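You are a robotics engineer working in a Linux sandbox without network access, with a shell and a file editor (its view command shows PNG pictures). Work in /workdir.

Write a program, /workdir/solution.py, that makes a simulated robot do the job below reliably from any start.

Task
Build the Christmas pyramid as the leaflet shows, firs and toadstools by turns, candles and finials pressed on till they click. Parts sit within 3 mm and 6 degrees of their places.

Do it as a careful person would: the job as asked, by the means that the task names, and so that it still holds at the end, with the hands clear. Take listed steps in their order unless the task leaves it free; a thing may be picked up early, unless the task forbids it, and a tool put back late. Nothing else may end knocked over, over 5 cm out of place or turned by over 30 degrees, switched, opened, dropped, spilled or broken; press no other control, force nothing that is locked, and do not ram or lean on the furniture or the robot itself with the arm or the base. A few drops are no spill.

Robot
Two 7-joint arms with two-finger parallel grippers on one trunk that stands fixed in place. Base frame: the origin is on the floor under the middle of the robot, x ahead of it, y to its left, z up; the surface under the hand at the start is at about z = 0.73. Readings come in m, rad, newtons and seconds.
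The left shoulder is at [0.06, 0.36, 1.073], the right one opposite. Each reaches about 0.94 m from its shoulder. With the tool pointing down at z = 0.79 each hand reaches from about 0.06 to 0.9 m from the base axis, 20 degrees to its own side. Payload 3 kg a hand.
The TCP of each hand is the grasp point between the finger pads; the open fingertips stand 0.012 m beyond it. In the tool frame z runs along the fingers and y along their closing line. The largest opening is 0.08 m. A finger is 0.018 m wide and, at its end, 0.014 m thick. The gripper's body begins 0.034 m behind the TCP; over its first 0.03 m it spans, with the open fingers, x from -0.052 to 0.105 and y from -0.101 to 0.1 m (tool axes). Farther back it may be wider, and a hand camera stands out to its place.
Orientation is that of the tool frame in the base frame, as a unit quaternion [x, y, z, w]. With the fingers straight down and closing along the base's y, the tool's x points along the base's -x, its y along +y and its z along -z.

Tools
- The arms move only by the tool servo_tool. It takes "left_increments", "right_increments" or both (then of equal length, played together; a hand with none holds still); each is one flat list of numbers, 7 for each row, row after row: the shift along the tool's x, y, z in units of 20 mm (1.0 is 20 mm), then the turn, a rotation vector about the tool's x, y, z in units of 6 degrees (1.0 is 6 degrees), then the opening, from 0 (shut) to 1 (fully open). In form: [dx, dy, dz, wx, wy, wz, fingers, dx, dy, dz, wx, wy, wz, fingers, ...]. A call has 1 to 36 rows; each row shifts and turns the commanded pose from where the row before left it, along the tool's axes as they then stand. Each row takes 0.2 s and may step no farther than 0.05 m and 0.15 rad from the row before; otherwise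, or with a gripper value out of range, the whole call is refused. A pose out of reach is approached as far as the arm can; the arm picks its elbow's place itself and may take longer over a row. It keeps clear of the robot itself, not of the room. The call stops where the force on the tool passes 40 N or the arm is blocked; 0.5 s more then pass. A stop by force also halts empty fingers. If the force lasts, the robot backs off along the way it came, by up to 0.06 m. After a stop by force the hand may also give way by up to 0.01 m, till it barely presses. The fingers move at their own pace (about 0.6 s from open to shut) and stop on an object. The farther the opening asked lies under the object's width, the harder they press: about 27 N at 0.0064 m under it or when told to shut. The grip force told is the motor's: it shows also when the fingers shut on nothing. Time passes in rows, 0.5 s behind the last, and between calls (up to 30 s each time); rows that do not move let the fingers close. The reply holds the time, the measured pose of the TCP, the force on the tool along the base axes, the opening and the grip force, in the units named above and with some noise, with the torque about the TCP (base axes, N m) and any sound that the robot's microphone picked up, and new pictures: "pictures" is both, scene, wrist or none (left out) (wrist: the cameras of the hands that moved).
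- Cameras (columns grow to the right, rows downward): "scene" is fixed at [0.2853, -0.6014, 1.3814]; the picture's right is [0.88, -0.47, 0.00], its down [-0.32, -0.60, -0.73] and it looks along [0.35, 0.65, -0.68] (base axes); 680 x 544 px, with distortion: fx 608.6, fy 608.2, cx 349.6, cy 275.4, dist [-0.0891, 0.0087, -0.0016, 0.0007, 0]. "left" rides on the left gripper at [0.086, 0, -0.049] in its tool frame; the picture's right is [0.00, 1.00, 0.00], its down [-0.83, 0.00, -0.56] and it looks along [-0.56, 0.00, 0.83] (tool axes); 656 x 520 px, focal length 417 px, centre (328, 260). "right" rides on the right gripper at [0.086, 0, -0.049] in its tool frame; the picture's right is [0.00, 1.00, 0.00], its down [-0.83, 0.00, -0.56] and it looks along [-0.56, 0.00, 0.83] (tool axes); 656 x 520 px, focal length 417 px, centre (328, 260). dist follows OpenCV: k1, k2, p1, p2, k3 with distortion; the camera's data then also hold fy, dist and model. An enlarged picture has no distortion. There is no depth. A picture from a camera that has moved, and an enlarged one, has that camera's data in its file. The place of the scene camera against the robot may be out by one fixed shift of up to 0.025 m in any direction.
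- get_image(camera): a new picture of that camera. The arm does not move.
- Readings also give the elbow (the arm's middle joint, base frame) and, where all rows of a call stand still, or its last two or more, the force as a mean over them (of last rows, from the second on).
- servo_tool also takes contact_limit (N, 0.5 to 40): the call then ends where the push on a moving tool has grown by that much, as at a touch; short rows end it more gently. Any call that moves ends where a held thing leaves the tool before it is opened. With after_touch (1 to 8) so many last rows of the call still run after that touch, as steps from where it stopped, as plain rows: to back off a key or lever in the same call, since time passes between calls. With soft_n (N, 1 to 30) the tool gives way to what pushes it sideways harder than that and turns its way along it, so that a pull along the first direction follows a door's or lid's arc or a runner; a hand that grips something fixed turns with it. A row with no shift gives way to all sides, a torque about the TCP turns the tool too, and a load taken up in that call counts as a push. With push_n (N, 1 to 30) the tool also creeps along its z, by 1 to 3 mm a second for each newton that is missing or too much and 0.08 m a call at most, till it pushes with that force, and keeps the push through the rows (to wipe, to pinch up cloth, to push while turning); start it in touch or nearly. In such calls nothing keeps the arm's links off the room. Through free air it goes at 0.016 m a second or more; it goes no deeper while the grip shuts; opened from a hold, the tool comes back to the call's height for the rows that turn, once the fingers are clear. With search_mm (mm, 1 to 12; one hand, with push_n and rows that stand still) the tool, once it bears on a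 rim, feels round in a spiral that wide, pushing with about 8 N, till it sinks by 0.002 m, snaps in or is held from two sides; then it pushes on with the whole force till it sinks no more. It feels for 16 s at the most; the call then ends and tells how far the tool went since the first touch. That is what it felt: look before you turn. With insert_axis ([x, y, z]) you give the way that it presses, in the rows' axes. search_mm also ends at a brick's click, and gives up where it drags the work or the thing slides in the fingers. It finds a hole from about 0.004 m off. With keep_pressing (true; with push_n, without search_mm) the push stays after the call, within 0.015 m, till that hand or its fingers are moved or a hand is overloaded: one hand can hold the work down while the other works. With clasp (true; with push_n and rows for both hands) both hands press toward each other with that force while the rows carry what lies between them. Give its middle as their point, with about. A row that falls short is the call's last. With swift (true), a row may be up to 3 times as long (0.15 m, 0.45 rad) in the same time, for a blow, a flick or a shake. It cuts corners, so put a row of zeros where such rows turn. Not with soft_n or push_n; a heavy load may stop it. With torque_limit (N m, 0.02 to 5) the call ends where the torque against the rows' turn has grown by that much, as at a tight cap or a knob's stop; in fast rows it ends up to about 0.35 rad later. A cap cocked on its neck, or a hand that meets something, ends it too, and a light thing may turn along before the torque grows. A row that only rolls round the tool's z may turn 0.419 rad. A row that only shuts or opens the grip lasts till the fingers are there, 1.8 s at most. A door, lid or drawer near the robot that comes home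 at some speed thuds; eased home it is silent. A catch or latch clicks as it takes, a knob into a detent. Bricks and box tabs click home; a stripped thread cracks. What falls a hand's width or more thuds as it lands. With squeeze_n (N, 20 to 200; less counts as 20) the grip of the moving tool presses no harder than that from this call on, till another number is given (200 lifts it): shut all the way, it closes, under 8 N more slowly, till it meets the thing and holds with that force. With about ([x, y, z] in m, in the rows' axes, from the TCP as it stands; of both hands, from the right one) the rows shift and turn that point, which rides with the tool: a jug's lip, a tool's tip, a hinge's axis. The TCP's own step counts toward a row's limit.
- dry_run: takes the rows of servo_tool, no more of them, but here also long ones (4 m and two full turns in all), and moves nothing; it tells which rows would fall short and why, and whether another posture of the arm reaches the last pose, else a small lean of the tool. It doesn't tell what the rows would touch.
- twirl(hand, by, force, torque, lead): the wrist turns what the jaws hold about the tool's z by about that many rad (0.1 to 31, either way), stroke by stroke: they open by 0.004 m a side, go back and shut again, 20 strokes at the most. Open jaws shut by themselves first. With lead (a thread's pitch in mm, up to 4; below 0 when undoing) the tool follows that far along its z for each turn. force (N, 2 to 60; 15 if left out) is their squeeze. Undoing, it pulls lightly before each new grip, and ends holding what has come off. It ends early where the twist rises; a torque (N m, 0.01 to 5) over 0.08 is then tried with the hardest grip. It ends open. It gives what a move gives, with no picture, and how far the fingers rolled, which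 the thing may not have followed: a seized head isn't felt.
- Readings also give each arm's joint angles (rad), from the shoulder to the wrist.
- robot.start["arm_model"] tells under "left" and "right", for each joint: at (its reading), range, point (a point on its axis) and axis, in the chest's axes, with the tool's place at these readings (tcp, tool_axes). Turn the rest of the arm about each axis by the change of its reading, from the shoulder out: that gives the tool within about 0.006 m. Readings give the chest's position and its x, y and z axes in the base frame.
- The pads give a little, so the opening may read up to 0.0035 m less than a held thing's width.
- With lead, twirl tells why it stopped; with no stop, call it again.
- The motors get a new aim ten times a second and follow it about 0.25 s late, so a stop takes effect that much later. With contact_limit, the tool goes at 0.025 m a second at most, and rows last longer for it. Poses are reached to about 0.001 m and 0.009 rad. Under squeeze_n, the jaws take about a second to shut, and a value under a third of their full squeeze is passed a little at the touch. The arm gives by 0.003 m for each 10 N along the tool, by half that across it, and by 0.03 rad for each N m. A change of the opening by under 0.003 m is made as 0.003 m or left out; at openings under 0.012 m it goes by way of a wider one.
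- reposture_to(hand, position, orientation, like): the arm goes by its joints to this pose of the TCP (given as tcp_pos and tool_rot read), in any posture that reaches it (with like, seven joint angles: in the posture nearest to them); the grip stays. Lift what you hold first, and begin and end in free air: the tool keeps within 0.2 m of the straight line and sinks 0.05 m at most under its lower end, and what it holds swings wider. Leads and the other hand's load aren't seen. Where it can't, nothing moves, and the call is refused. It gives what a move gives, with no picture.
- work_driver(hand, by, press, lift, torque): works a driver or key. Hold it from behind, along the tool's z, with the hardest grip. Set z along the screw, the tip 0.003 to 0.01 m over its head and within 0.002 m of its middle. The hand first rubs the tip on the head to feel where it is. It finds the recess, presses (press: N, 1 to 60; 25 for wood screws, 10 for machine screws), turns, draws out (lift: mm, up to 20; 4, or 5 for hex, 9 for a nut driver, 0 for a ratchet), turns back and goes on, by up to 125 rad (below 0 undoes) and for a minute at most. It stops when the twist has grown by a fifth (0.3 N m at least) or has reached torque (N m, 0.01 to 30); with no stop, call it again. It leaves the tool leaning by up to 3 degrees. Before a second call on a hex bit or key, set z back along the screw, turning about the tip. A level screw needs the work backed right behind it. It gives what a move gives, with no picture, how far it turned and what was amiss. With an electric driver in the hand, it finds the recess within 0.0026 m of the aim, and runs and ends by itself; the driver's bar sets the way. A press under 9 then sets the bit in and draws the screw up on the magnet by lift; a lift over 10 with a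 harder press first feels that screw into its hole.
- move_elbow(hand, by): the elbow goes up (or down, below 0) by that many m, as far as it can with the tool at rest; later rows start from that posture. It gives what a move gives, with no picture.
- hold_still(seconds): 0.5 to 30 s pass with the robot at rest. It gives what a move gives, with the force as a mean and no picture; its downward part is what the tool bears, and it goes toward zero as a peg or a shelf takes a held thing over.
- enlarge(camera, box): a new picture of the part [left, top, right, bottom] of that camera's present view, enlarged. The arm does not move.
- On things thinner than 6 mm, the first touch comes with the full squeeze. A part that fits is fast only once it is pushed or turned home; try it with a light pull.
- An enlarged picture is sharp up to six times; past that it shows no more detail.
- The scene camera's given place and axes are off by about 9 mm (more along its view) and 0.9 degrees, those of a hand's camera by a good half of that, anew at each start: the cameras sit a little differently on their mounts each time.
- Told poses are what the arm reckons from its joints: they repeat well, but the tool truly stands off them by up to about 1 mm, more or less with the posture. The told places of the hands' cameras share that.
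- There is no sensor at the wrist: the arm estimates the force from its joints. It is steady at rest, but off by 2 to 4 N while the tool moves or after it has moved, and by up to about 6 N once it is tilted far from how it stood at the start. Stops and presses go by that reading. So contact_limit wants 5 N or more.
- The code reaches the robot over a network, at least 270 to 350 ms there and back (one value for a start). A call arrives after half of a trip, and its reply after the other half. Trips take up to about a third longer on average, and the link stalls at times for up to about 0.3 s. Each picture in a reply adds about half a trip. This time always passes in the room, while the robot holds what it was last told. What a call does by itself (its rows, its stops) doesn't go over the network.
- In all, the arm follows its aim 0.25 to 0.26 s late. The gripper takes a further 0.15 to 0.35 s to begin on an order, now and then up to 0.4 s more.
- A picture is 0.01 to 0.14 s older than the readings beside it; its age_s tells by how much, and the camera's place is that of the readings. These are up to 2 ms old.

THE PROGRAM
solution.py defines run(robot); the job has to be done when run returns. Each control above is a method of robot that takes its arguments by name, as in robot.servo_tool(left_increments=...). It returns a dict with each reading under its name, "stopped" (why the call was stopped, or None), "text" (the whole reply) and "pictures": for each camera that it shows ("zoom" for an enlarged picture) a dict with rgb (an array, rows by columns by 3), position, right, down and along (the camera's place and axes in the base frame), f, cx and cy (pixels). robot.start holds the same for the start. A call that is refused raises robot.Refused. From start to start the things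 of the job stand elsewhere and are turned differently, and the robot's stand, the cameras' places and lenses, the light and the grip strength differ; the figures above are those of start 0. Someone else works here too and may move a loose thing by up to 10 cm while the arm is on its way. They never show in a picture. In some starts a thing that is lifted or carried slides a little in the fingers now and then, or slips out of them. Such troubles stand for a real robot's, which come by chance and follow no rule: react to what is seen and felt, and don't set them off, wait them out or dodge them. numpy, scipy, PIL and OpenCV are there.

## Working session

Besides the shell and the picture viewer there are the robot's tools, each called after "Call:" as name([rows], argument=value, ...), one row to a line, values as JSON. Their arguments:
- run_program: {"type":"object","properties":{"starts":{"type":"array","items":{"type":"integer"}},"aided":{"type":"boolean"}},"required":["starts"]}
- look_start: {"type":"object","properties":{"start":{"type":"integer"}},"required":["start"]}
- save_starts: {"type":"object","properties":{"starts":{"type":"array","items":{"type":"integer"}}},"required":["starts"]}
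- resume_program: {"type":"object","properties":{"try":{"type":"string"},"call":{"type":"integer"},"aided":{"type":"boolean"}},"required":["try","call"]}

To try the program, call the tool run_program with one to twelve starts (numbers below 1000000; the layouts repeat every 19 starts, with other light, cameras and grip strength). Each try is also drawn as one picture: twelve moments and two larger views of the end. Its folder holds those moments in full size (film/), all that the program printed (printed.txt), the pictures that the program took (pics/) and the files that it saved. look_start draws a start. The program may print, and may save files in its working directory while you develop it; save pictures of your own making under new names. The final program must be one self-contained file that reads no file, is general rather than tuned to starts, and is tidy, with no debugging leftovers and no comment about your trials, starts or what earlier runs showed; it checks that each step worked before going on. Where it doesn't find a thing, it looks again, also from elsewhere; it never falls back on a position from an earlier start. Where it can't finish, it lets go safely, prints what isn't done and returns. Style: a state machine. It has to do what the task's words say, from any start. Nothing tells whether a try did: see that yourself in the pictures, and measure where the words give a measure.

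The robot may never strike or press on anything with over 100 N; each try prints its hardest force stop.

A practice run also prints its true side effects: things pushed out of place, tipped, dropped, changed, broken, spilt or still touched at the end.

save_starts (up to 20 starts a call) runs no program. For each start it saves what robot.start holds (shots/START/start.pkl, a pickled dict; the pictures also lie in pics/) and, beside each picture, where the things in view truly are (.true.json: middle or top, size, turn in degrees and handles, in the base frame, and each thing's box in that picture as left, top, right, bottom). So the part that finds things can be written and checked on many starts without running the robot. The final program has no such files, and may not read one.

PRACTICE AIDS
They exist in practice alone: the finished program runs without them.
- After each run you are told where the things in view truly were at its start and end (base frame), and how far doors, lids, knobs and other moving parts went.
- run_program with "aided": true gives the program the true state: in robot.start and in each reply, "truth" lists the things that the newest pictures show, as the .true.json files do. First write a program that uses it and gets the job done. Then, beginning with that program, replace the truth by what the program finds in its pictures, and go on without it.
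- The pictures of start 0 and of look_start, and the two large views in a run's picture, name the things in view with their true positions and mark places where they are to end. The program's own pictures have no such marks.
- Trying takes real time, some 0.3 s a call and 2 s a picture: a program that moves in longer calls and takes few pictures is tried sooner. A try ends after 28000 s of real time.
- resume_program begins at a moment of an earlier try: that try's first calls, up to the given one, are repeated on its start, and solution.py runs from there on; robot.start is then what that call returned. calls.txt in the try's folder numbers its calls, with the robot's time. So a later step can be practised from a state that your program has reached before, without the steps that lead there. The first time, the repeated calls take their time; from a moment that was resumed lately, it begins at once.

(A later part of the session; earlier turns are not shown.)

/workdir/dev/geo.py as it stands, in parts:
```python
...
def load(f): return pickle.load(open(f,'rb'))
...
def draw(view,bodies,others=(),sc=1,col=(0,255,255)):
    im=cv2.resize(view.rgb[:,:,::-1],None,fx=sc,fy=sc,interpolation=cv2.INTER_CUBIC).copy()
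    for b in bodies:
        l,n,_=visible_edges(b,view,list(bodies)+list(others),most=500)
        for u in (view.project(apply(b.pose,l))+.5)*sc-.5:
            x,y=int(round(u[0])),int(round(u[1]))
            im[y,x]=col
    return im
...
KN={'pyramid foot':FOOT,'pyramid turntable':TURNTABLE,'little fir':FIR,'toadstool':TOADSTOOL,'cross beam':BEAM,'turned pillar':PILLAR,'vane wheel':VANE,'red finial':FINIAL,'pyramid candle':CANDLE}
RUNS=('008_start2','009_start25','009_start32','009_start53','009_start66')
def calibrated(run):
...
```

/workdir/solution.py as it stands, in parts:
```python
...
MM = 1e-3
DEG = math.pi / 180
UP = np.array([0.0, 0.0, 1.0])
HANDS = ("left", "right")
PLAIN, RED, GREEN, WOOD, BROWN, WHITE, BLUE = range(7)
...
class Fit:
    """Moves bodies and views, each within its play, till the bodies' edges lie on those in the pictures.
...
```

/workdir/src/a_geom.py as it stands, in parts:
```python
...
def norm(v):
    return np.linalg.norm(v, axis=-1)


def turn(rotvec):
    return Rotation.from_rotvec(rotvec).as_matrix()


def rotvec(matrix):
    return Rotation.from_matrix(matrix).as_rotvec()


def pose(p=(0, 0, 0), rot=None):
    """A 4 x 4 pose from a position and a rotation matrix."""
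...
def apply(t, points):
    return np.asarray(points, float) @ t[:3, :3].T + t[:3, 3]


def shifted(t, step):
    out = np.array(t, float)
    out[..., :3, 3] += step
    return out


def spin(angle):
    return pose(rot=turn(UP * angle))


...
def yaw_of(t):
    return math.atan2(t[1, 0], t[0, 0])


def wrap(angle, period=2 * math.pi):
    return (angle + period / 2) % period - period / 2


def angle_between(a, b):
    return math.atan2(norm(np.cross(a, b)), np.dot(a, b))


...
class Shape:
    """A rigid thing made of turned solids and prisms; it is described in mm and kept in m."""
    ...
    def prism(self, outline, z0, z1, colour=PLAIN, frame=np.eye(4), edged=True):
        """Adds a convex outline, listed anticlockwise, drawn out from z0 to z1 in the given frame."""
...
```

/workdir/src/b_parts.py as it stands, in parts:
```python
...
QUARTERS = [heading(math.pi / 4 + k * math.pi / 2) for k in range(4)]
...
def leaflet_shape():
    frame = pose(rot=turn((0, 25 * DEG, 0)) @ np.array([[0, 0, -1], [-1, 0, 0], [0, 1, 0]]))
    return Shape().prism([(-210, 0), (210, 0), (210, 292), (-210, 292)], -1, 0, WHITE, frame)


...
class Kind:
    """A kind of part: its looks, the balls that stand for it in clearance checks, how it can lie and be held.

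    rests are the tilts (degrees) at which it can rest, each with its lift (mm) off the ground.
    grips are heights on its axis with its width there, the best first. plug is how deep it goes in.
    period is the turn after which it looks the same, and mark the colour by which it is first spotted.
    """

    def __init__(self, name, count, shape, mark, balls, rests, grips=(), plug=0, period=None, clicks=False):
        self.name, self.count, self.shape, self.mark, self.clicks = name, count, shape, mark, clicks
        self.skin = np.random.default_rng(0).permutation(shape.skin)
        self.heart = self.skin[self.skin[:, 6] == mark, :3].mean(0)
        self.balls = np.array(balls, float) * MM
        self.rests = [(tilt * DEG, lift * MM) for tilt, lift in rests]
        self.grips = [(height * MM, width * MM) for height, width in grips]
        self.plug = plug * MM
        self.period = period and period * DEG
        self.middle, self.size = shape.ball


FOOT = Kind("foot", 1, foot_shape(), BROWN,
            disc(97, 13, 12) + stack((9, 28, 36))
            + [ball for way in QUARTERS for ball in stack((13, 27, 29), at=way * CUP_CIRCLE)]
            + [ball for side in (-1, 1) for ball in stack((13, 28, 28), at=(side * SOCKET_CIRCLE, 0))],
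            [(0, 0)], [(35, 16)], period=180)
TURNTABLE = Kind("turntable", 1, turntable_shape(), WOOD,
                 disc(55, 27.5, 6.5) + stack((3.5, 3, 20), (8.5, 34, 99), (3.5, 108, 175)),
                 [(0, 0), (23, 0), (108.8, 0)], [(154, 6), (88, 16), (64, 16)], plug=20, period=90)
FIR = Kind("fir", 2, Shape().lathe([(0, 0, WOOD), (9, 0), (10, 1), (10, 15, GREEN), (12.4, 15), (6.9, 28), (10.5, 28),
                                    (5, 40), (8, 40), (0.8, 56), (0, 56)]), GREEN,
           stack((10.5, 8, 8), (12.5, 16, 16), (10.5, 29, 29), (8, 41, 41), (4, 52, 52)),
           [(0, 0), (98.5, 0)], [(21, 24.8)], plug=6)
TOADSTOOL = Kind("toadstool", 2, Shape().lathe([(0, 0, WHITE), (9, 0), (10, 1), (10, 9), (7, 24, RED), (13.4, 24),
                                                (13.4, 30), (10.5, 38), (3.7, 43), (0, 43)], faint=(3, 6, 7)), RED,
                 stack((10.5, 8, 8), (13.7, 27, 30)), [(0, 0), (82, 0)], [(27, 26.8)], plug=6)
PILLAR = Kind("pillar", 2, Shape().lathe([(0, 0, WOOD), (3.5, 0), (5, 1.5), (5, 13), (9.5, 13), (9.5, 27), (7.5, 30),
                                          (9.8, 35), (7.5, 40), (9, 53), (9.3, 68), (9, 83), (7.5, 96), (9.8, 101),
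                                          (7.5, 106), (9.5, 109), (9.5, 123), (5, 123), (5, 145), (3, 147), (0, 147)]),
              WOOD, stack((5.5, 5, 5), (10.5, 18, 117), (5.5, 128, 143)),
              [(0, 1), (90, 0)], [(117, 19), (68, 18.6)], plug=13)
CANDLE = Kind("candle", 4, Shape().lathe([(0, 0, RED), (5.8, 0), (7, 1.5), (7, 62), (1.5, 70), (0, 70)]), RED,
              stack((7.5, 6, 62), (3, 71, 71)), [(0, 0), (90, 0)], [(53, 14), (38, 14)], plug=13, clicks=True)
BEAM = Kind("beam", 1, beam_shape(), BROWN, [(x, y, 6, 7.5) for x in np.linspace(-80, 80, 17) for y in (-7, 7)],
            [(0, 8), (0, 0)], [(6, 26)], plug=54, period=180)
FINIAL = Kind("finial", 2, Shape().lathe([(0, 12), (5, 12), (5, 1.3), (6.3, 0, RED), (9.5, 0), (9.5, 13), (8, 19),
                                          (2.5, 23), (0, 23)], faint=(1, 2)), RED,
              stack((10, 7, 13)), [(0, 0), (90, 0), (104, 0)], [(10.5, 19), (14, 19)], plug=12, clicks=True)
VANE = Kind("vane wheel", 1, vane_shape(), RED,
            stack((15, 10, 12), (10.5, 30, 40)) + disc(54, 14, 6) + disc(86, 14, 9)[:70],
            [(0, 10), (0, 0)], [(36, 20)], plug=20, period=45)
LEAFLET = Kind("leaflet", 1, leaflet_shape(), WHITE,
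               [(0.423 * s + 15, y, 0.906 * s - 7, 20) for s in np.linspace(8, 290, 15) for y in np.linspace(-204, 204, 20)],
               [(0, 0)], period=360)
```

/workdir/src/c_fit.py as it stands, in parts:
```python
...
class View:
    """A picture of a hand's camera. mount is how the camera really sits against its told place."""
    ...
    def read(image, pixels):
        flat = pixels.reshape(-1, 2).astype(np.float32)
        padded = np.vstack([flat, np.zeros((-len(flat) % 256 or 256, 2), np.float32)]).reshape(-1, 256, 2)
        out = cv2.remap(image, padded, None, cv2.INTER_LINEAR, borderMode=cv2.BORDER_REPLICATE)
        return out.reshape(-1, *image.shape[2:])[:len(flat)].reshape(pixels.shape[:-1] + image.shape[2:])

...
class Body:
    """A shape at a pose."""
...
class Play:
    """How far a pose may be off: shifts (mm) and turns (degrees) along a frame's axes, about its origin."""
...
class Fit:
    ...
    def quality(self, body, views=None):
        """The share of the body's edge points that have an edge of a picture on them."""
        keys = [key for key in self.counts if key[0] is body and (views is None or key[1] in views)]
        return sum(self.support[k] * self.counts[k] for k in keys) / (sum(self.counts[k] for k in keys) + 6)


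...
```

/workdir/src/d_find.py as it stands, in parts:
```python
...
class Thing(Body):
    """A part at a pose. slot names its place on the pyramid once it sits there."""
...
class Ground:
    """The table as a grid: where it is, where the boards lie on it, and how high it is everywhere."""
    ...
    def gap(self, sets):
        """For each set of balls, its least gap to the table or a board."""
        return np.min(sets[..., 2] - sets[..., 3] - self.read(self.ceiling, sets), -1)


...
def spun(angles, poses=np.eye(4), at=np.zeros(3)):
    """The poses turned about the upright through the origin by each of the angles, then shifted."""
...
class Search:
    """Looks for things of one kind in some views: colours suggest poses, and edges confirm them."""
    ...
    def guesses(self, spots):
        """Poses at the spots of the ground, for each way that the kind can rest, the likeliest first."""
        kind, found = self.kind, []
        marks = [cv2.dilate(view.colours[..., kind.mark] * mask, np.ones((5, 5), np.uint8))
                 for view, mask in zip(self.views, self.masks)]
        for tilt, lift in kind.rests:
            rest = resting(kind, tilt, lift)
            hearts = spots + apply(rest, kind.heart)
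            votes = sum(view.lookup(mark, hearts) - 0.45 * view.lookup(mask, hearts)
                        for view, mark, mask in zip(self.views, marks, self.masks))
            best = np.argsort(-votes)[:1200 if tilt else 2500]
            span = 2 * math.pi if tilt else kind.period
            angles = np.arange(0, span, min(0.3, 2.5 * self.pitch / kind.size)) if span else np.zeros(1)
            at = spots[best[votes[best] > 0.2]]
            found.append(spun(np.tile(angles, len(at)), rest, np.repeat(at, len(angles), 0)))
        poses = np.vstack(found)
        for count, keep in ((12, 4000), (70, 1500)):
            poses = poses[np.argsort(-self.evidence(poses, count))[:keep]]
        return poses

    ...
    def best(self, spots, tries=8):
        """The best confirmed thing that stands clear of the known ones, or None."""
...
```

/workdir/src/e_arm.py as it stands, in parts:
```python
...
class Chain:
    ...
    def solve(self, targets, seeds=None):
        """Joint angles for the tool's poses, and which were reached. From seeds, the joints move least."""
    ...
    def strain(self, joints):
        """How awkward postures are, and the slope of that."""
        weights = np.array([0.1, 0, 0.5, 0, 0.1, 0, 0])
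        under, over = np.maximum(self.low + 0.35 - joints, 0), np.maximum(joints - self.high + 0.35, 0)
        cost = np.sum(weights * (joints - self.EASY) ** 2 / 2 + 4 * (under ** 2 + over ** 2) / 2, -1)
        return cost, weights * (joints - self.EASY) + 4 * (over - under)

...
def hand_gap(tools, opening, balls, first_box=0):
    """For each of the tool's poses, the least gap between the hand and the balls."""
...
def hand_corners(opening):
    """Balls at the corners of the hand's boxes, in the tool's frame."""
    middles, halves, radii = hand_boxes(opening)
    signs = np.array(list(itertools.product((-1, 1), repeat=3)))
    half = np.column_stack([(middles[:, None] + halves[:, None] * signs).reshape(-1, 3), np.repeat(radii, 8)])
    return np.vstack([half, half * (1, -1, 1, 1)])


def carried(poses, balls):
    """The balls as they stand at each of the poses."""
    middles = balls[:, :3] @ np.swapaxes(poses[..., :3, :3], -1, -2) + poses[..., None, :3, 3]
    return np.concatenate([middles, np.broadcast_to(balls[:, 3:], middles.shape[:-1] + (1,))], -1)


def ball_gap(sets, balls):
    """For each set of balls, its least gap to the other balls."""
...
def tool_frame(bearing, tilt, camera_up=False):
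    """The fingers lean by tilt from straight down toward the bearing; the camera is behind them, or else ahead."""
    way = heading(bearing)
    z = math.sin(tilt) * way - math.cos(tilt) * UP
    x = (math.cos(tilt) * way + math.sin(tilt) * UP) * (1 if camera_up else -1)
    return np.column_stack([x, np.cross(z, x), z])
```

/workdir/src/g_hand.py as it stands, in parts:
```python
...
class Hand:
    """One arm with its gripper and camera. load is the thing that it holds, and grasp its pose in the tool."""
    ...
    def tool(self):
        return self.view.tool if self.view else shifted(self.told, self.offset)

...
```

View /workdir/view/m3.png

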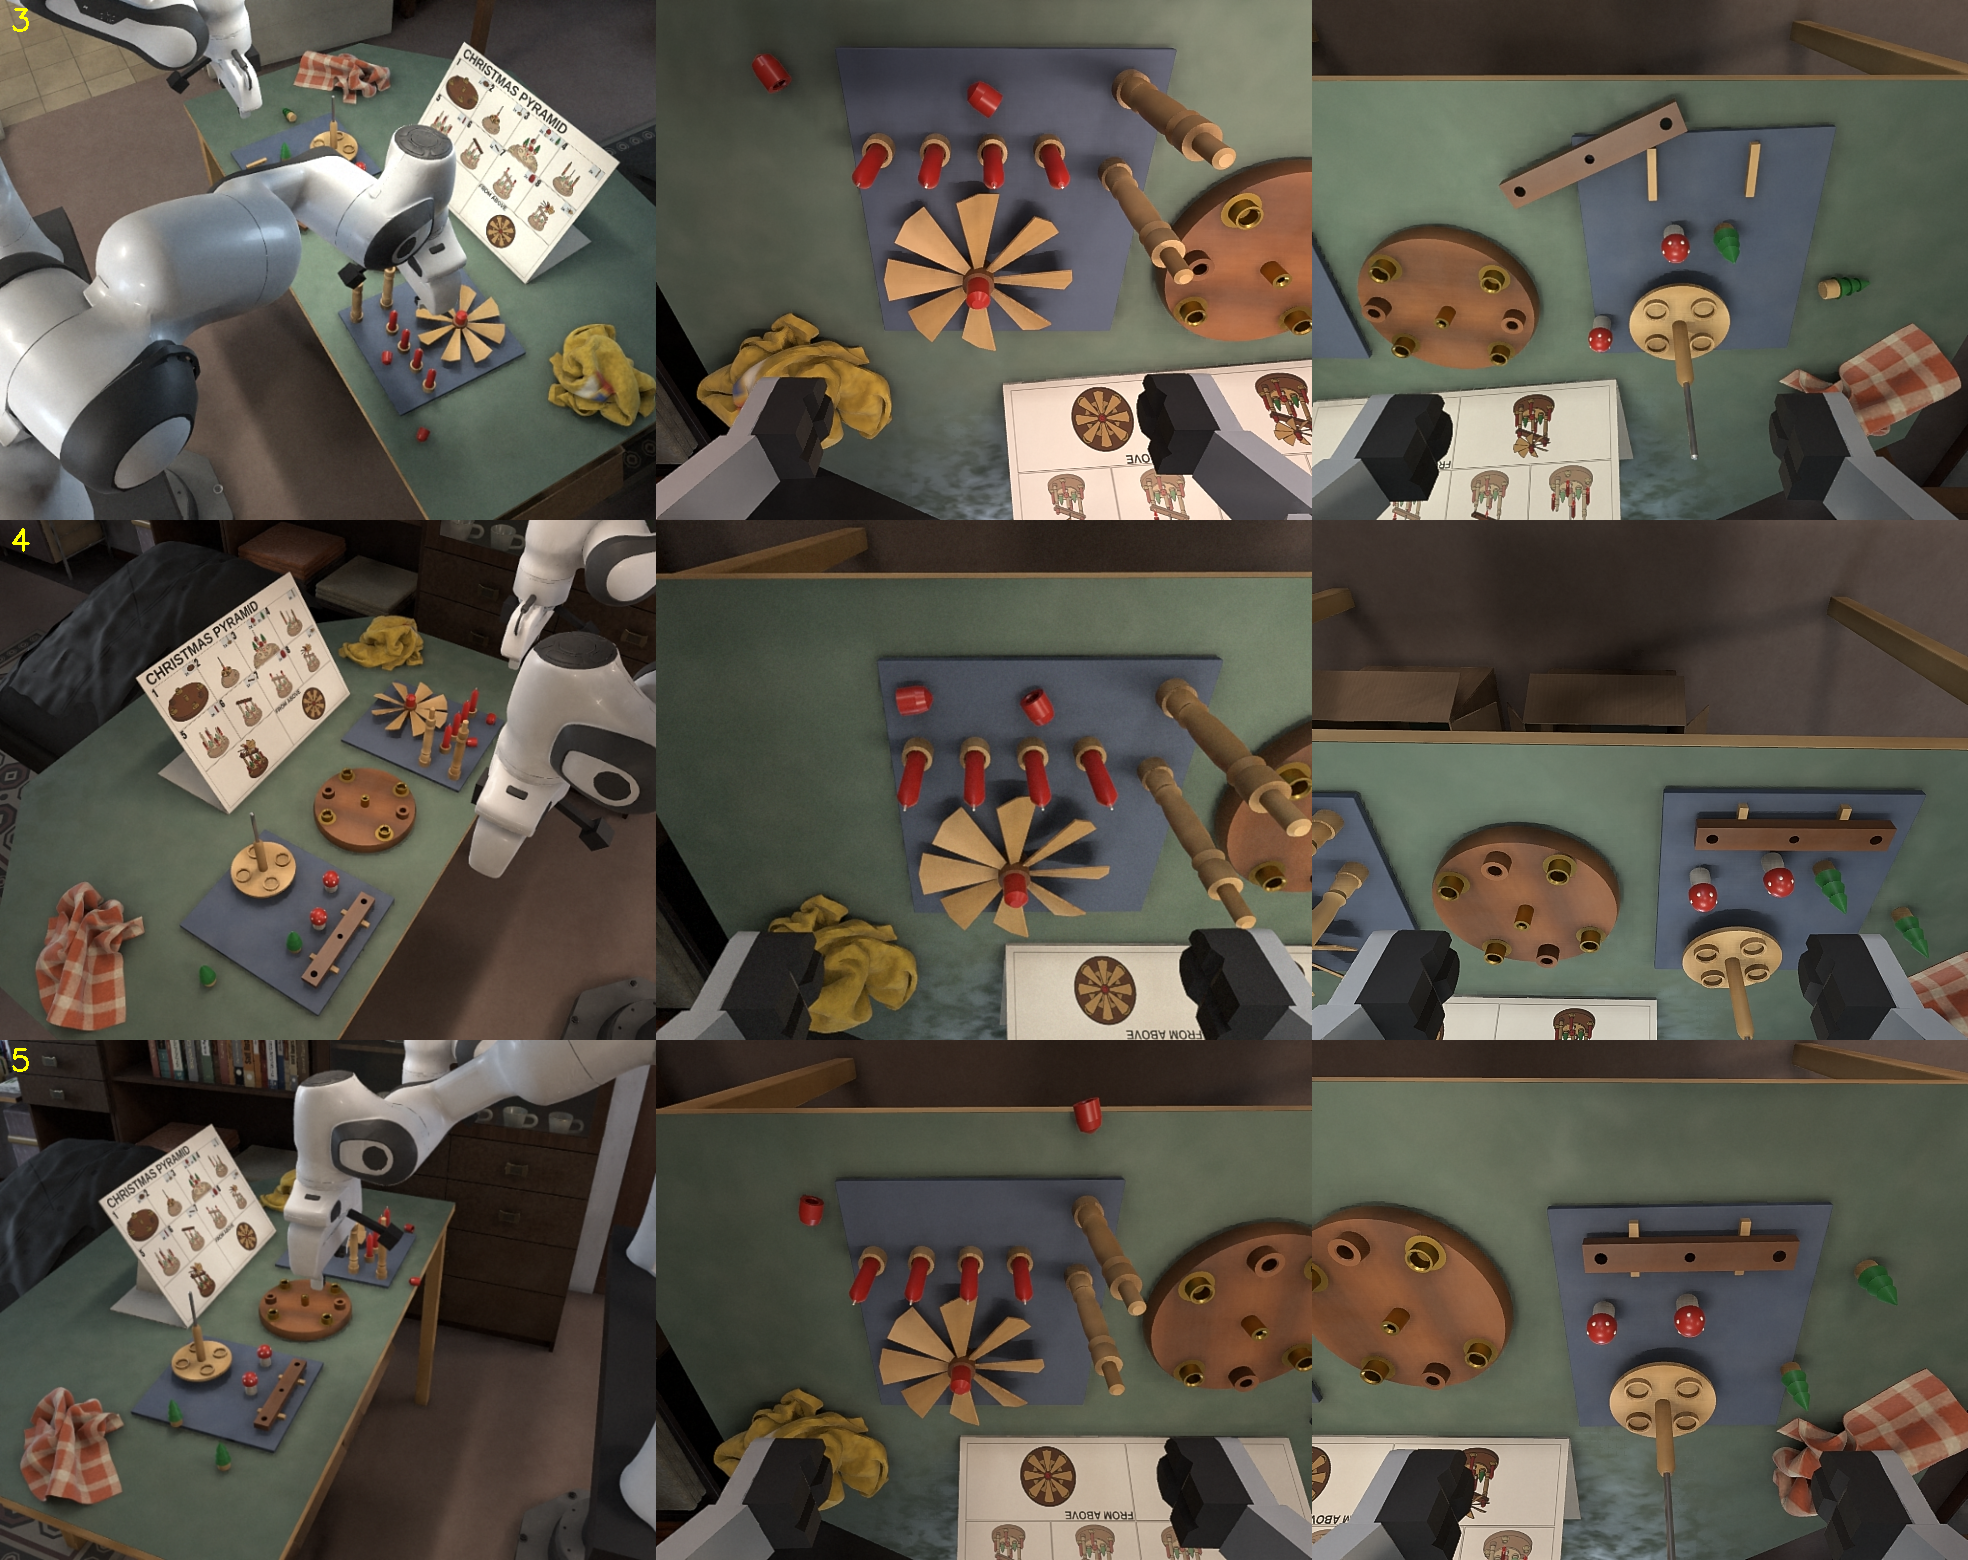

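```bash
cd /workdir && python3 - <<'E'
import json,pickle
names={}
for s in range(19):
    for c in ('scene','left','right'):
        for t in json.load(open(f'shots/{s}/pics/000_{c}.true.json'))['things']:
            names.setdefault(t['name'],{})[s]=t
for n,d in names.items(): print(n,len(d))
for n in names:
    if 'leaf' in n or 'board' in n or 'mat' in n or 'tray' in n:
        for s in (0,4,13): 
            if s in names[n]: print(n,s,{k:v for k,v in names[n][s].items() if k not in('name','box')})
d=pickle.load(open('shots/0/start.pkl','rb')); print(d.keys()); print(d['arm_model']['left']['range'])
E
cat runs/006_start1/printed.txt | cut -c1-300 | tail -20; cat dev/e3.py | head -40
```

```text
pyramid foot 19
pyramid turntable 19
little fir 19
toadstool 19
cross beam 19
turned pillar 19
vane wheel 19
red finial 19
pyramid candle 19
dict_keys(['stopped', 'text', 't', 'left_tcp_pos', 'left_tool_rot', 'left_force', 'left_ft_torque', 'left_opening', 'left_grasp_force', 'left_joint angles', 'left_elbow', 'right_tcp_pos', 'right_tool_rot', 'right_force', 'right_ft_torque', 'right_opening', 'right_grasp_force', 'right_joint angles', 'right_elbow', 'chest position', 'chest axes', 'pictures', 'arm_model'])
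[[-2.86234, 2.86234], [-1.72788, 1.72788], [-2.86234, 2.86234], [0.10472, 3.03687], [-2.86234, 2.86234], [-0.57596, 3.12414], [-3.64774, 2.07694]]
chest position: [0.0002, -0.0001, 1.0732]
chest axes: [[1.0, 0.0, 0.0], [0.0, 1.0, 0.0], [0.0, 0.0, 1.0]]
go left [0.623  0.0304 0.7662] err mm [-0.2 -0.8  0. ] deg 0.16 q [0.581, 0.77, -0.054, 1.768, 0.07, 0.607, 1.18] F [0.5, 0.5, -1.9] t 26.8
grip 0.0398 0.0
go left [0.623  0.0304 0.8262] err mm [-0.2  0.4 -0.8] deg 0.00 q [0.595, 0.648, -0.07, 1.801, 0.056, 0.698, 1.19] F [-1.4, 2.6, 0.1] t 29.5
   T pyramid foot [0.702, 0.037, 0.752] yaw 139.0 tilt 0 [0.73, 0.774]
go left [0.702 0.037 0.828] err mm [0.7 0.  0.1] deg 0.42 q [0.49, 0.829, -0.033, 1.459, 0.042, 0.857, 0.963] F [-1.5, 0.8, 0.0] t 31.3
go left [0.702 0.037 0.768] err mm [-0.3  0.4 -0.8] deg 0.25 q [0.489, 0.941, -0.031, 1.431, 0.045, 0.771, 0.963] F [-0.9, 0.7, 0.8] t 34.5
grip 0.0154 25.7
   T pyramid foot [0.702, 0.037, 0.752] yaw 139.0 tilt 0 [0.73, 0.774]
go left [0.702 0.037 0.768] err mm [-0.4  0.6 -0.9] deg 0.36 q [0.272, 0.963, 0.246, 1.419, -0.284, 0.803, -0.431] F [-3.8, 0.1, -1.1] t 43.4
   T pyramid foot [0.702, 0.037, 0.752] yaw 76.0 tilt 0 [0.73, 0.774]
[-4.0, 0.1, -1.2]
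go left [0.702 0.037 0.774] err mm [-0.5 -0.2 -0.1] deg 0.16 q [0.271, 0.951, 0.248, 1.422, -0.283, 0.812, -0.431] F [-2.4, 1.1, -5.8] t 46.9
[-0.4, 1.0, -4.2]
   T pyramid foot [0.702, 0.037, 0.76] yaw 76.0 tilt 0 [0.738, 0.783]
go left [0.702 0.037 0.768] err mm [ 0.2 -0.2  1.6] deg 0.16 q [0.272, 0.962, 0.246, 1.415, -0.284, 0.808, -0.433] F [-1.2, -0.2, -3.7] t 50.3
grip 0.0396 0.1
go left [0.702 0.037 0.968] err mm [-0.1  0.6  1. ] deg 0.15 q [0.232, 0.649, 0.307, 1.422, -0.208, 1.105, -0.473] F [-1.3, -0.1, -0.8] t 54.3
   T pyramid foot [0.702, 0.037, 0.752] yaw 76.0 tilt 0 [0.73, 0.774]
def run(robot):
    d=Dev(robot); h='left'
    d.go('right',[0.40,-0.35,1.05])
    t=d.truth('foot')[0]; F=np.array(t['centre']); 
    c=F+Rz(t['yaw']+45)@[0.079,0,0]; c[2]=0.765
    R=toolR(-20,0,False)
    d.go(h,c+[0,0,0.1],R,g=0.5); d.go(h,c,R,v=0.02,contact_limit=10); d.grip(h,0)
    d.truth('foot')
    d.go(h,c+[-0.11,0,0],R,v=0.008); t=d.truth('foot')[0]; F=np.array(t['centre'])
    c=c+[-0.11,0,0]; F[2]=c[2]
    d.path(h,[(F+Rz(a)@(c-F),Rz(a)@R) for a in range(5,65,5)]); d.truth('foot')
    p=d.pose(h)[0]; d.go(h,p+[0,0,0.004]); print(robot.hold_still(seconds=1)['text'])
    d.go(h,p); d.grip(h,0.5); d.go(h,p+[0,0,0.06]); t=d.truth('foot')[0]
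    F=np.array(t['centre']); F[2]=0.768
    d.go(h,F+[0,0,0.06],toolR(30,0,False)); d.go(h,F,contact_limit=10); d.grip(h,0); d.truth('foot')
    d.go(h,F,toolR(-60,0,False),w=0.06); d.truth('foot')
    print(robot.hold_still(seconds=1)['left_force'])
    d.go(h,F+[0,0,0.006]); print(robot.hold_still(seconds=1)['left_force']); d.truth('foot')
    d.go(h,F); d.grip(h,0.5); d.go(h,F+[0,0,0.2]); d.truth('foot')
```

```bash
cd /workdir && cat > dev/t20.py <<'E'
exec(open('/workdir/dev/geo.py').read())
for _f in('e_arm','d_find'): exec(open(f'/workdir/src/{_f}.py').read())
import time
ims=[]
for run in RUNS[:3]:
    vs=calibrated(run); G=Ground(vs,.73)
    S=Search(LEAFLET,vs,[]); k=max(1,round(S.pitch/G.CELL)); sp=G.points[::k,::k].copy(); sp=sp[G.table[::k,::k]>0]
    th=S.best(sp); print(run,th.score,th.pose[:3,3],rotvec(th.pose[:3,:3])/DEG,[t for v in vs for t in v.truth if t['name'] not in KN and 'cloth' not in t['name']][:3])
    for L in(292,297):
      for lean in(28,31):
        frame = pose(rot=turn((0, lean * DEG, 0)) @ np.array([[0, 0, -1], [-1, 0, 0], [0, 1, 0]]))
        b=Body(Shape().prism([(-210, 0), (210, 0), (210, L), (-210, L)], -1, 0, WHITE, frame),pose(th.pose[:3,3])@spin(yaw_of(th.pose)))
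        for r in(10,3): f=Fit([(b,v) for v in vs],[([b],Play(b.pose,5,3))],reach=r*MM)
        print('  ',L,lean,'%.2f'%f.quality(b),b.pose[:3,3],rotvec(b.pose[:3,:3])/DEG)
    ims+=[draw(vs[0],[b]),draw(vs[4],[b])]
cv2.imwrite('/workdir/view/a.png',np.vstack([np.hstack(ims[i::2]) for i in(0,1)]))
E
python3 dev/t20.py | cut -c1-700
```

```text
008_start2 0.7549760974756297 [0.919 0.001 0.737] [  -3.852    2.265 -178.443] [{'name': 'candle board', 'centre': [0.728, -0.262, 0.747], 'size': [0.24, 0.27, 0.034], 'yaw': -89.0, 'tilt': 0, 'foot_top_z': [0.73, 0.764]}, {'name': 'pyramid leaflet', 'centre': [1.01, 0.005, 0.863], 'size': [0.42, 0.193, 0.265], 'yaw': -90.0, 'tilt': 0, 'foot_top_z': [0.73, 0.995]}]
   292 28 0.66 [0.924 0.003 0.731] [   0.794    3.527 -177.74 ]
   292 31 0.63 [0.92  0.005 0.736] [   0.821    2.349 -178.538]
   297 28 0.66 [0.922 0.003 0.733] [   0.157    3.379 -177.843]
   297 31 0.63 [0.922 0.003 0.734] [   1.198    2.148 -178.631]
009_start25 0.9546036624576482 [0.952 0.224 0.736] [-0.522  6.017  2.345] []
   292 28 0.96 [0.952 0.222 0.736] [0.008 2.633 2.953]
   292 31 0.96 [0.953 0.222 0.736] [ 0.086 -0.421  2.95 ]
   297 28 0.96 [0.952 0.222 0.736] [0.008 2.634 2.954]
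   297 31 0.96 [0.952 0.222 0.736] [ 0.086 -0.393  2.953]
009_start32 0.9015384858875428 [0.886 0.07  0.735] [0.19  4.864 0.344] []
   292 28 0.95 [0.886 0.07  0.735] [-0.066  2.491  0.257]
   292 31 0.95 [0.886 0.07  0.735] [-0.059 -0.523  0.261]
   297 28 0.95 [0.886 0.07  0.735] [-0.066  2.49   0.257]
   297 31 0.95 [0.886 0.07  0.735] [-0.059 -0.512  0.261]
```

```bash
cd /workdir && python3 - <<'E'
import re
p='src/b_parts.py'; s=open(p).read()
s=s.replace('''    frame = pose(rot=turn((0, 25 * DEG, 0)) @ np.array([[0, 0, -1], [-1, 0, 0], [0, 1, 0]]))
    return Shape().prism([(-210, 0), (210, 0), (210, 292), (-210, 292)], -1, 0, WHITE, frame)''','''    frame = pose(rot=turn((0, 30.5 * DEG, 0)) @ np.array([[0, 0, -1], [-1, 0, 0], [0, 1, 0]]))
    return Shape().prism([(-210, 0), (210, 0), (210, 297), (-210, 297)], -1, 0, WHITE, frame)''')
s=s.replace('''               [(0.423 * s + 15, y, 0.906 * s - 7, 20) for s in np.linspace(8, 290, 15) for y in np.linspace(-204, 204, 20)],
               [(0, 0)], period=360)''','''               [(0.508 * s + 13, y, 0.862 * s - 8, 20) for s in np.linspace(8, 292, 15)
                for y in np.linspace(-204, 204, 20)],
               [(0, 5.5)], period=80)''')
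s=s.replace("period is the turn after which it looks the same,","period is the range of its headings that differ,")
open(p,'w').write(s)
p='src/d_find.py'; s=open(p).read()
s=s.replace("angles = np.arange(0, span, min(0.3, 2.5 * self.pitch / kind.size)) if span else np.zeros(1)","angles = np.arange(-span / 2, span / 2, min(0.3, 2.5 * self.pitch / kind.size)) if span else np.zeros(1)")
open(p,'w').write(s)
E
cat > src/f_plan.py <<'E'


# ------------------------------------------------------------------ planning

FINGER_ROOM, LETTING_GO, TRAVEL_GAP = 6 * MM, 4 * MM, 16 * MM


@functools.lru_cache(maxsize=None)
def grasps(kind):
    """The ways to hold a kind: the tool's poses in its frame, its widths between the pads, and costs."""
    rows = []

    def add(point, rot, width, cost):
        rows.append((pose(point - rot[:, 2] * 3 * MM, rot), width, cost))

    leans = [(0, False)] + list(itertools.product(np.arange(15, 140, 15) * DEG, (False, True)))
    for rank, (height, width) in enumerate(kind.grips):
        for lean, camera_up in leans:
            rot, cost = tool_frame(0, lean, camera_up), 0.4 * rank + 0.5 * lean ** 2
            if kind is FOOT:
                for k in range(24 * (lean < 40 * DEG)):
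                    add(UP * height, tool_frame(k * 15 * DEG, lean, camera_up), width, cost)
            elif kind is BEAM:
                for along in (-60, -45, -30, 0, 30) * int(lean < 50 * DEG):
                    add(np.array([along * MM, 0, height + 5 * MM + 4 * MM * math.sin(lean)]), rot, width, cost)
            else:
                add(UP * height, rot, width, cost)
                if lean > 20 * DEG and len(kind.rests) > 1:
                    add(np.array([-4.5 * MM, 0, height]), rot, width, cost + 0.3)
    if kind is FINIAL:
        for out in (0, 4.5 * MM):
            add(np.array([-out, 0, 11.5 * MM]), np.array([[0, 0, 1.0], [1, 0, 0], [0, 1, 0]]), 23 * MM, 2)
    rows = [row for row in rows if hand_gap(row[0][None], row[1] + 2 * FINGER_ROOM, kind.balls)[0] > -0.5 * MM]
    return [np.array(column) for column in zip(*rows)]


class Way:
    """How a hand holds a part at one place: the tool's pose, and its posture when it hovers over that by rise."""

    def __init__(self, hand, tool, width, rise, joints, cost):
        self.hand, self.tool, self.width, self.rise, self.joints, self.cost = hand, tool, width, rise, joints, cost


class Scene:
    """What stands on the table, and how the hands can get about in it."""

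    def __init__(self, ground, things):
        self.ground, self.things = ground, things

    def all(self, kind):
        return [thing for thing in self.things if thing.kind is kind]

    def balls(self, without=()):
        return np.vstack([np.zeros((0, 4))] + [thing.balls for thing in self.things if thing not in without])

    def hand_room(self, tools, opening, balls):
        """The least gap between the hand at each pose and the ground or the balls."""
        return np.minimum(self.ground.gap(carried(tools, hand_corners(opening))), hand_gap(tools, opening, balls))

    def arm_room(self, hand, joints, balls):
        links = hand.chain.links(joints)
        return np.minimum(self.ground.gap(links), ball_gap(links, balls))

    def ways(self, hand, thing, at, room, wanted=None):
        """The best way for each grasp of the thing at that pose, by its number. room is left beside each pad."""
        kind, balls = thing.kind, self.balls([thing])
        if norm(at[:3, 3] - hand.chain.points[0]) > 1.03:
            return {}
        holds, widths, costs = grasps(kind)
        if kind in (FOOT, BEAM):
            spins = np.array([0, math.pi])
        else:
            at = pose(at[:3, 3], turn(UP * math.atan2(at[1, 2], at[0, 2])) @ turn((0, angle_between(UP, at[:3, 2]), 0)))
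            spins = np.arange(24) * 15 * DEG
        which = np.repeat(np.arange(len(holds)) if wanted is None else np.array(sorted(wanted), int), len(spins))
        tools = at @ spun(np.resize(spins, len(which)), holds[which])
        level = (tools[:, 2, 2] < 0.05) & (np.abs(tools[:, 2, 1]) < (0.8 if kind is BEAM else 0.4))
        which, tools = which[level], tools[level]
        own = carried(at, kind.balls)
        rises = np.maximum(np.max(own[:, 2] + own[:, 3]) + 35 * MM - tools[:, 2, 3], max(kind.plug + 25 * MM, 50 * MM))
        gaps, keep = np.full(len(tools), 0.1), np.arange(len(tools))
        for share in (0, 0.25, 0.5, 0.75, 1):
            for width in np.unique(widths[which[keep]]):
                same = keep[widths[which[keep]] == width]
                raised = shifted(tools[same], np.outer(rises[same] * share, UP))
                gaps[same] = np.minimum(gaps[same], self.hand_room(raised, width + 2 * room, balls) - 4 * MM * share)
            keep = keep[gaps[keep] > 0]
            if not len(keep):
                return {}
        low, reached = hand.chain.solve(tools[keep])
        keep, low = keep[reached], low[reached]
        if not len(keep):
            return {}
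        high, reached = hand.chain.solve(shifted(tools[keep], np.outer(rises[keep], UP)), low)
        reached &= np.minimum(self.arm_room(hand, low, balls), self.arm_room(hand, high, balls)) > 5 * MM
        total = (costs[which[keep]] / 2 + np.maximum(hand.chain.strain(low)[0], hand.chain.strain(high)[0])
                 + np.maximum(1 - gaps[keep] / (7 * MM), 0) ** 2 * 2 + 3 * np.abs(tools[keep, 2, 1]) ** 2)
        return {which[k]: Way(hand, tools[k], widths[which[k]], rises[k], high[i], total[i])
                for i in np.argsort(-total) for k in [keep[i]] if reached[i]}

    def carries(self, hands, things, goals):
        """All ways to take one of the things to one of the goals in one grasp: cost, thing, pick, goal, place."""
        found = []
        for hand, thing in itertools.product(hands, things):
            picks = self.ways(hand, thing, thing.pose, FINGER_ROOM)
            for goal in goals if picks else ():
                places = self.ways(hand, thing, goal.pose, LETTING_GO, picks)
                found += [(picks[g].cost + place.cost + goal.cost, thing, picks[g], goal, place)
                          for g, place in places.items()]
        return sorted(found, key=lambda item: item[0])
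E
cat > dev/lay.py <<'E'
# offline scenes of all layouts: ground and leaflet from the start pictures, parts from the truth
exec(open('/workdir/dev/geo.py').read())
for _f in('e_arm','d_find','g_hand'): exec(open(f'/workdir/src/{_f}.py').read())
import json,time
out={}
for s in range(int(sys.argv[1]),19,2):
    d=load(f'/workdir/shots/{s}/start.pkl'); vs=[View(d['pictures'][h],h,.08) for h in HANDS]
    G=Ground(vs,.73); th={}
    for c in ('scene','left','right'):
        for t in json.load(open(f'/workdir/shots/{s}/pics/000_{c}.true.json'))['things']: th[(t['name'],tuple(t['centre']))]=t
    res={}
    for kind in (FOOT,LEAFLET):
        t0=time.time(); S=Search(kind,vs,[]); k=max(1,round(S.pitch/G.CELL)); sp=G.points[::k,::k].copy(); sp=sp[G.table[::k,::k]>0]
        res[kind.name]=S.best(sp); r=res[kind.name]
        f=[t for t in th.values() if 'foot' in t['name']][0]
        print(s,kind.name,'%.1fs'%(time.time()-t0),r and ('%.2f'%r.score,r.pose[:3,3]-(*f['centre'][:2],.73),round(wrap(yaw_of(r.pose)/DEG-f['yaw']*(kind is FOOT),180))))
    pickle.dump(dict(table=G.table,boards=G.boards,truth=list(th.values()),leaflet=res['leaflet'] and res['leaflet'].pose),open(f'/workdir/dev/lay{s}.pkl','wb'))
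E
export OMP_NUM_THREADS=1 OPENBLAS_NUM_THREADS=1; (python3 dev/lay.py 0 > /tmp/l0 & python3 dev/lay.py 1 > /tmp/l1; wait); cat /tmp/l0 /tmp/l1 | sort -n
```

```text
0 foot 4.9s None
0 leaflet 1.3s ('0.76', array([ 0.237, -0.026,  0.017]), -2)
1 foot 4.8s ('0.66', array([ 0.006,  0.001, -0.006]), 0)
1 leaflet 1.2s ('0.79', array([ 0.163, -0.031,  0.005]), 0)
2 foot 4.1s ('0.57', array([-0.001,  0.003,  0.011]), 0)
2 leaflet 0.4s ('0.85', array([ 0.104, -0.006,  0.039]), 10)
3 foot 4.8s ('0.58', array([-0.004, -0.006,  0.   ]), 0)
3 leaflet 1.2s ('0.68', array([ 0.136, -0.033,  0.017]), 12)
4 foot 4.4s None
4 leaflet 0.2s None
5 foot 4.8s ('0.69', array([-0.004, -0.001,  0.003]), 0)
5 leaflet 1.1s None
6 foot 2.4s ('0.71', array([-0.006, -0.003,  0.001]), -1)
6 leaflet 0.8s ('0.63', array([ 0.195, -0.099,  0.007]), 3)
7 foot 3.1s ('0.68', array([-0.001,  0.005, -0.005]), 0)
7 leaflet 1.2s ('0.84', array([ 0.138, -0.057,  0.023]), 14)
8 foot 4.7s ('0.60', array([-0.006,  0.003,  0.009]), 0)
8 leaflet 0.8s ('0.85', array([ 0.156, -0.014, -0.   ]), -5)
9 foot 5.2s None
9 leaflet 1.0s ('0.73', array([0.156, 0.006, 0.003]), 3)
10 foot 3.4s ('0.66', array([-0.   , -0.007, -0.006]), 0)
10 leaflet 1.1s None
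11 foot 3.1s None
11 leaflet 0.9s None
12 foot 5.2s ('0.65', array([ 0.003,  0.001, -0.002]), 0)
12 leaflet 1.2s None
13 foot 3.5s None
13 leaflet 0.8s ('0.71', array([0.128, 0.005, 0.028]), 8)
14 foot 5.1s ('0.72', array([0.006, 0.002, 0.008]), 0)
14 leaflet 0.4s ('0.85', array([ 0.187, -0.024,  0.008]), 8)
15 foot 3.8s ('0.56', array([-0.001, -0.001,  0.009]), 1)
15 leaflet 0.8s ('0.82', array([ 0.152, -0.003,  0.013]), -2)
16 foot 4.3s None
16 leaflet 1.0s ('0.66', array([ 0.182,  0.016, -0.003]), -14)
17 foot 3.3s ('0.61', array([ 0.004,  0.003, -0.001]), 0)
17 leaflet 0.9s ('0.56', array([0.142, 0.009, 0.003]), 0)
18 foot 2.5s ('0.69', array([ 0.002,  0.001, -0.004]), 0)
18 leaflet 1.1s ('0.80', array([ 0.163, -0.032, -0.02 ]), 0)
```

```bash
cd /workdir && cat > dev/off.py <<'E'
exec(open('/workdir/dev/geo.py').read())
for _f in('e_arm','d_find','g_hand','f_plan'): exec(open(f'/workdir/src/{_f}.py').read())
import time,types
def scene_of(s,seed=0):
    rng=np.random.default_rng(s+100*seed); L=load(f'/workdir/dev/lay{s}.pkl'); d=load(f'/workdir/shots/{s}/start.pkl')
    things=[]
    for t in L['truth']:
        k=KN[t['name']]; tilt=t['tilt']*DEG
        if k is BEAM: R=turn(UP*t['yaw']*DEG)@turn((tilt,0,0) if tilt>.3 else (0,0,0))
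        else: R=turn(UP*(rng.uniform(0,7) if tilt else t['yaw']*DEG))@turn((0,tilt,0))
        P=pose(np.array(t['centre'])-R@k.middle,R)
        if tilt and k is not BEAM:
            z=apply(P,k.shape.corners)[:,2].min()
            if z<.73: P[2,3]+=.73-z
        things.append(Thing(k,P))
    F=[t for t in things if t.kind is FOOT][0]
    lp=L['leaflet']; things.append(Thing(LEAFLET,pose((lp[0,3],lp[1,3],.7355)) if lp is not None else pose(F.pose[:3,3]+(.14,-.01,.0055))))
    G=Ground.__new__(Ground); G.level=.73; G.table,G.boards=L['table'],L['boards']*0
    G.points=np.dstack([*(np.mgrid[:G.CELLS[0],:G.CELLS[1]]*G.CELL+G.CORNER[:,None,None]),np.full(G.CELLS,.73)])
    V=[t for t in things if t.kind is VANE][0].pose[:3,3]
    for c in((V[0]-.053,V[1]+.01),(V[0]-.083,V[1]+.56)):
        G.boards[(np.abs(G.points[...,0]-c[0])<.135)&(np.abs(G.points[...,1]-c[1])<.12)]=1
    if L['boards'].sum()>19000: G.boards=L['boards']
    G.height=.73+G.boards*.01; G.ceiling=cv2.dilate(G.height,np.ones((5,5),np.uint8))
    for t in things:
        if t.kind in(CANDLE,PILLAR): G.ceiling[norm(G.points[...,:2]-t.pose[:2,3])<.017]=.755
    G.inland=cv2.distanceTransform(G.table,cv2.DIST_L2,5)*G.CELL
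    R=types.SimpleNamespace(start=d)
    return Scene(G,things),[Hand(R,h) for h in HANDS]
E
cat > dev/t21.py <<'E'
exec(open('/workdir/dev/off.py').read())
for k in (FOOT,TURNTABLE,FIR,TOADSTOOL,PILLAR,CANDLE,BEAM,FINIAL,VANE): print(k.name,len(grasps(k)[0]),end='; ')
print()
NS=types.SimpleNamespace
def spot(S,F):
    G=S.ground; pts=G.points[::4,::4].reshape(-1,3); free=cv2.distanceTransform(G.table&(1-G.boards),cv2.DIST_L2,5)*G.CELL
    pts=pts[(G.read(free,pts)>.104)&(G.read(G.inland,pts)>.11)&(norm(pts-F.pose[:3,3])<.2)]
    b=S.balls([F]); gap=np.min(norm(pts[:,None,:2]-b[:,:2])-b[:,3],1)-.096
    cost=norm(pts[:,:2]-(.06,-.36))*.65+norm(pts[:,:2]-(.06,.36))*.35+np.maximum(.04-gap,0)*1.5+(gap<.008)
    return pts[np.argmin(cost)]
for s in map(int,sys.argv[1].split(',')):
  S,H=scene_of(s); F=S.all(FOOT)[0]; p=spot(S,F); print(s,F.pose[:2,3],'->',p[:2])
  for yaw in range(0,180,30):
    S,H=scene_of(s); F=S.all(FOOT)[0]; F.pose=pose(p)@spin(yaw*DEG); t0=time.time(); out=[]
    T=S.all(TURNTABLE)[0]; T.pose=F.pose@pose(UP*.024); T.slot=1
    for t in S.all(FIR)+S.all(TOADSTOOL): S.things.remove(t)
    for kind,slots in((PILLAR,[(.072,0,.025),(-.072,0,.025)]),(CANDLE,[q*.076+UP*.026 for q in QUARTERS]),(BEAM,[UP*.148]),(FINIAL,[(.072,0,.16),(-.072,0,.16)]),(VANE,[UP*.184])):
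        goals=[NS(pose=F.pose@pose(x),cost=0) for x in slots]
        while goals:
            c=S.carries(H,[t for t in S.all(kind) if not t.slot],goals)
            if not c: out.append(kind.name[:3]+'X'*len(goals)); 
            if not c:
                for t,g in zip([t for t in S.all(kind) if not t.slot],goals): t.pose=g.pose; t.slot=1
                break
            cost,t,pk,g,pl=c[0]; t.pose=g.pose; t.slot=1; goals.remove(g); out.append('%s%s%.1f/%d'%(kind.name[:3],pk.hand.name[0].upper(),cost,round(angle_between(-UP,pl.tool[:3,2])/DEG)))
    print('  ',yaw,' '.join(out),'%.0fs'%(time.time()-t0),flush=True)
E
export OMP_NUM_THREADS=1 OPENBLAS_NUM_THREADS=1; (python3 dev/t21.py 0,4 > /tmp/l0 2>&1 & python3 dev/t21.py 6,16 > /tmp/l1 2>&1; wait); cat /tmp/l0 /tmp/l1
```

```text
foot 36; turntable 40; fir 34; toadstool 35; pillar 49; candle 65; beam 30; finial 72; vane wheel 10; 
0 [0.605 0.054] -> [0.59 0.03]
Traceback (most recent call last):
  File "/workdir/dev/t21.py", line 25, in <module>
    cost,t,pk,g,pl=c[0]; t.pose=g.pose; t.slot=1; goals.remove(g); out.append('%s%s%.1f/%d'%(kind.name[:3],pk.hand.name[0].upper(),cost,round(angle_between(-UP,pl.tool[:3,2])/DEG)))
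                                                  ~~~~~~~~~~~~^^^
ValueError: The truth value of an array with more than one element is ambiguous. Use a.any() or a.all()
foot 36; turntable 40; fir 34; toadstool 35; pillar 49; candle 65; beam 30; finial 72; vane wheel 10; 
6 [0.759 0.187] -> [0.75 0.24]
Traceback (most recent call last):
  File "/workdir/dev/t21.py", line 25, in <module>
    cost,t,pk,g,pl=c[0]; t.pose=g.pose; t.slot=1; goals.remove(g); out.append('%s%s%.1f/%d'%(kind.name[:3],pk.hand.name[0].upper(),cost,round(angle_between(-UP,pl.tool[:3,2])/DEG)))
                                                  ~~~~~~~~~~~~^^^
ValueError: The truth value of an array with more than one element is ambiguous. Use a.any() or a.all()
```

```bash
cd /workdir && sed -i 's/goals.remove(g);/goals=[x for x in goals if x is not g];/' dev/t21.py && cat > dev/t22.py <<'E'
exec(open('/workdir/dev/off.py').read())
ims=[]
for s in range(19):
    S,H=scene_of(s); G=S.ground; im=np.dstack([G.boards*200,G.table*100,G.table*0])[40:300,100:620].copy()
    for b in S.balls(): cv2.circle(im,(int((b[1]+.8)/G.CELL)-100,int((b[0]-.3)/G.CELL)-40),int(b[3]/G.CELL),(255,255,255),1)
    cv2.putText(im,str(s),(5,20),0,.7,(0,255,255),2); ims.append(im[::1,::1])
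ims.append(ims[0]*0)
cv2.imwrite('/workdir/view/a.png',cv2.resize(np.vstack([np.hstack(ims[i:i+4]) for i in range(0,20,4)]),None,fx=.75,fy=.75,interpolation=cv2.INTER_AREA))
E
python3 dev/t22.py
```

```text
(no output)
```

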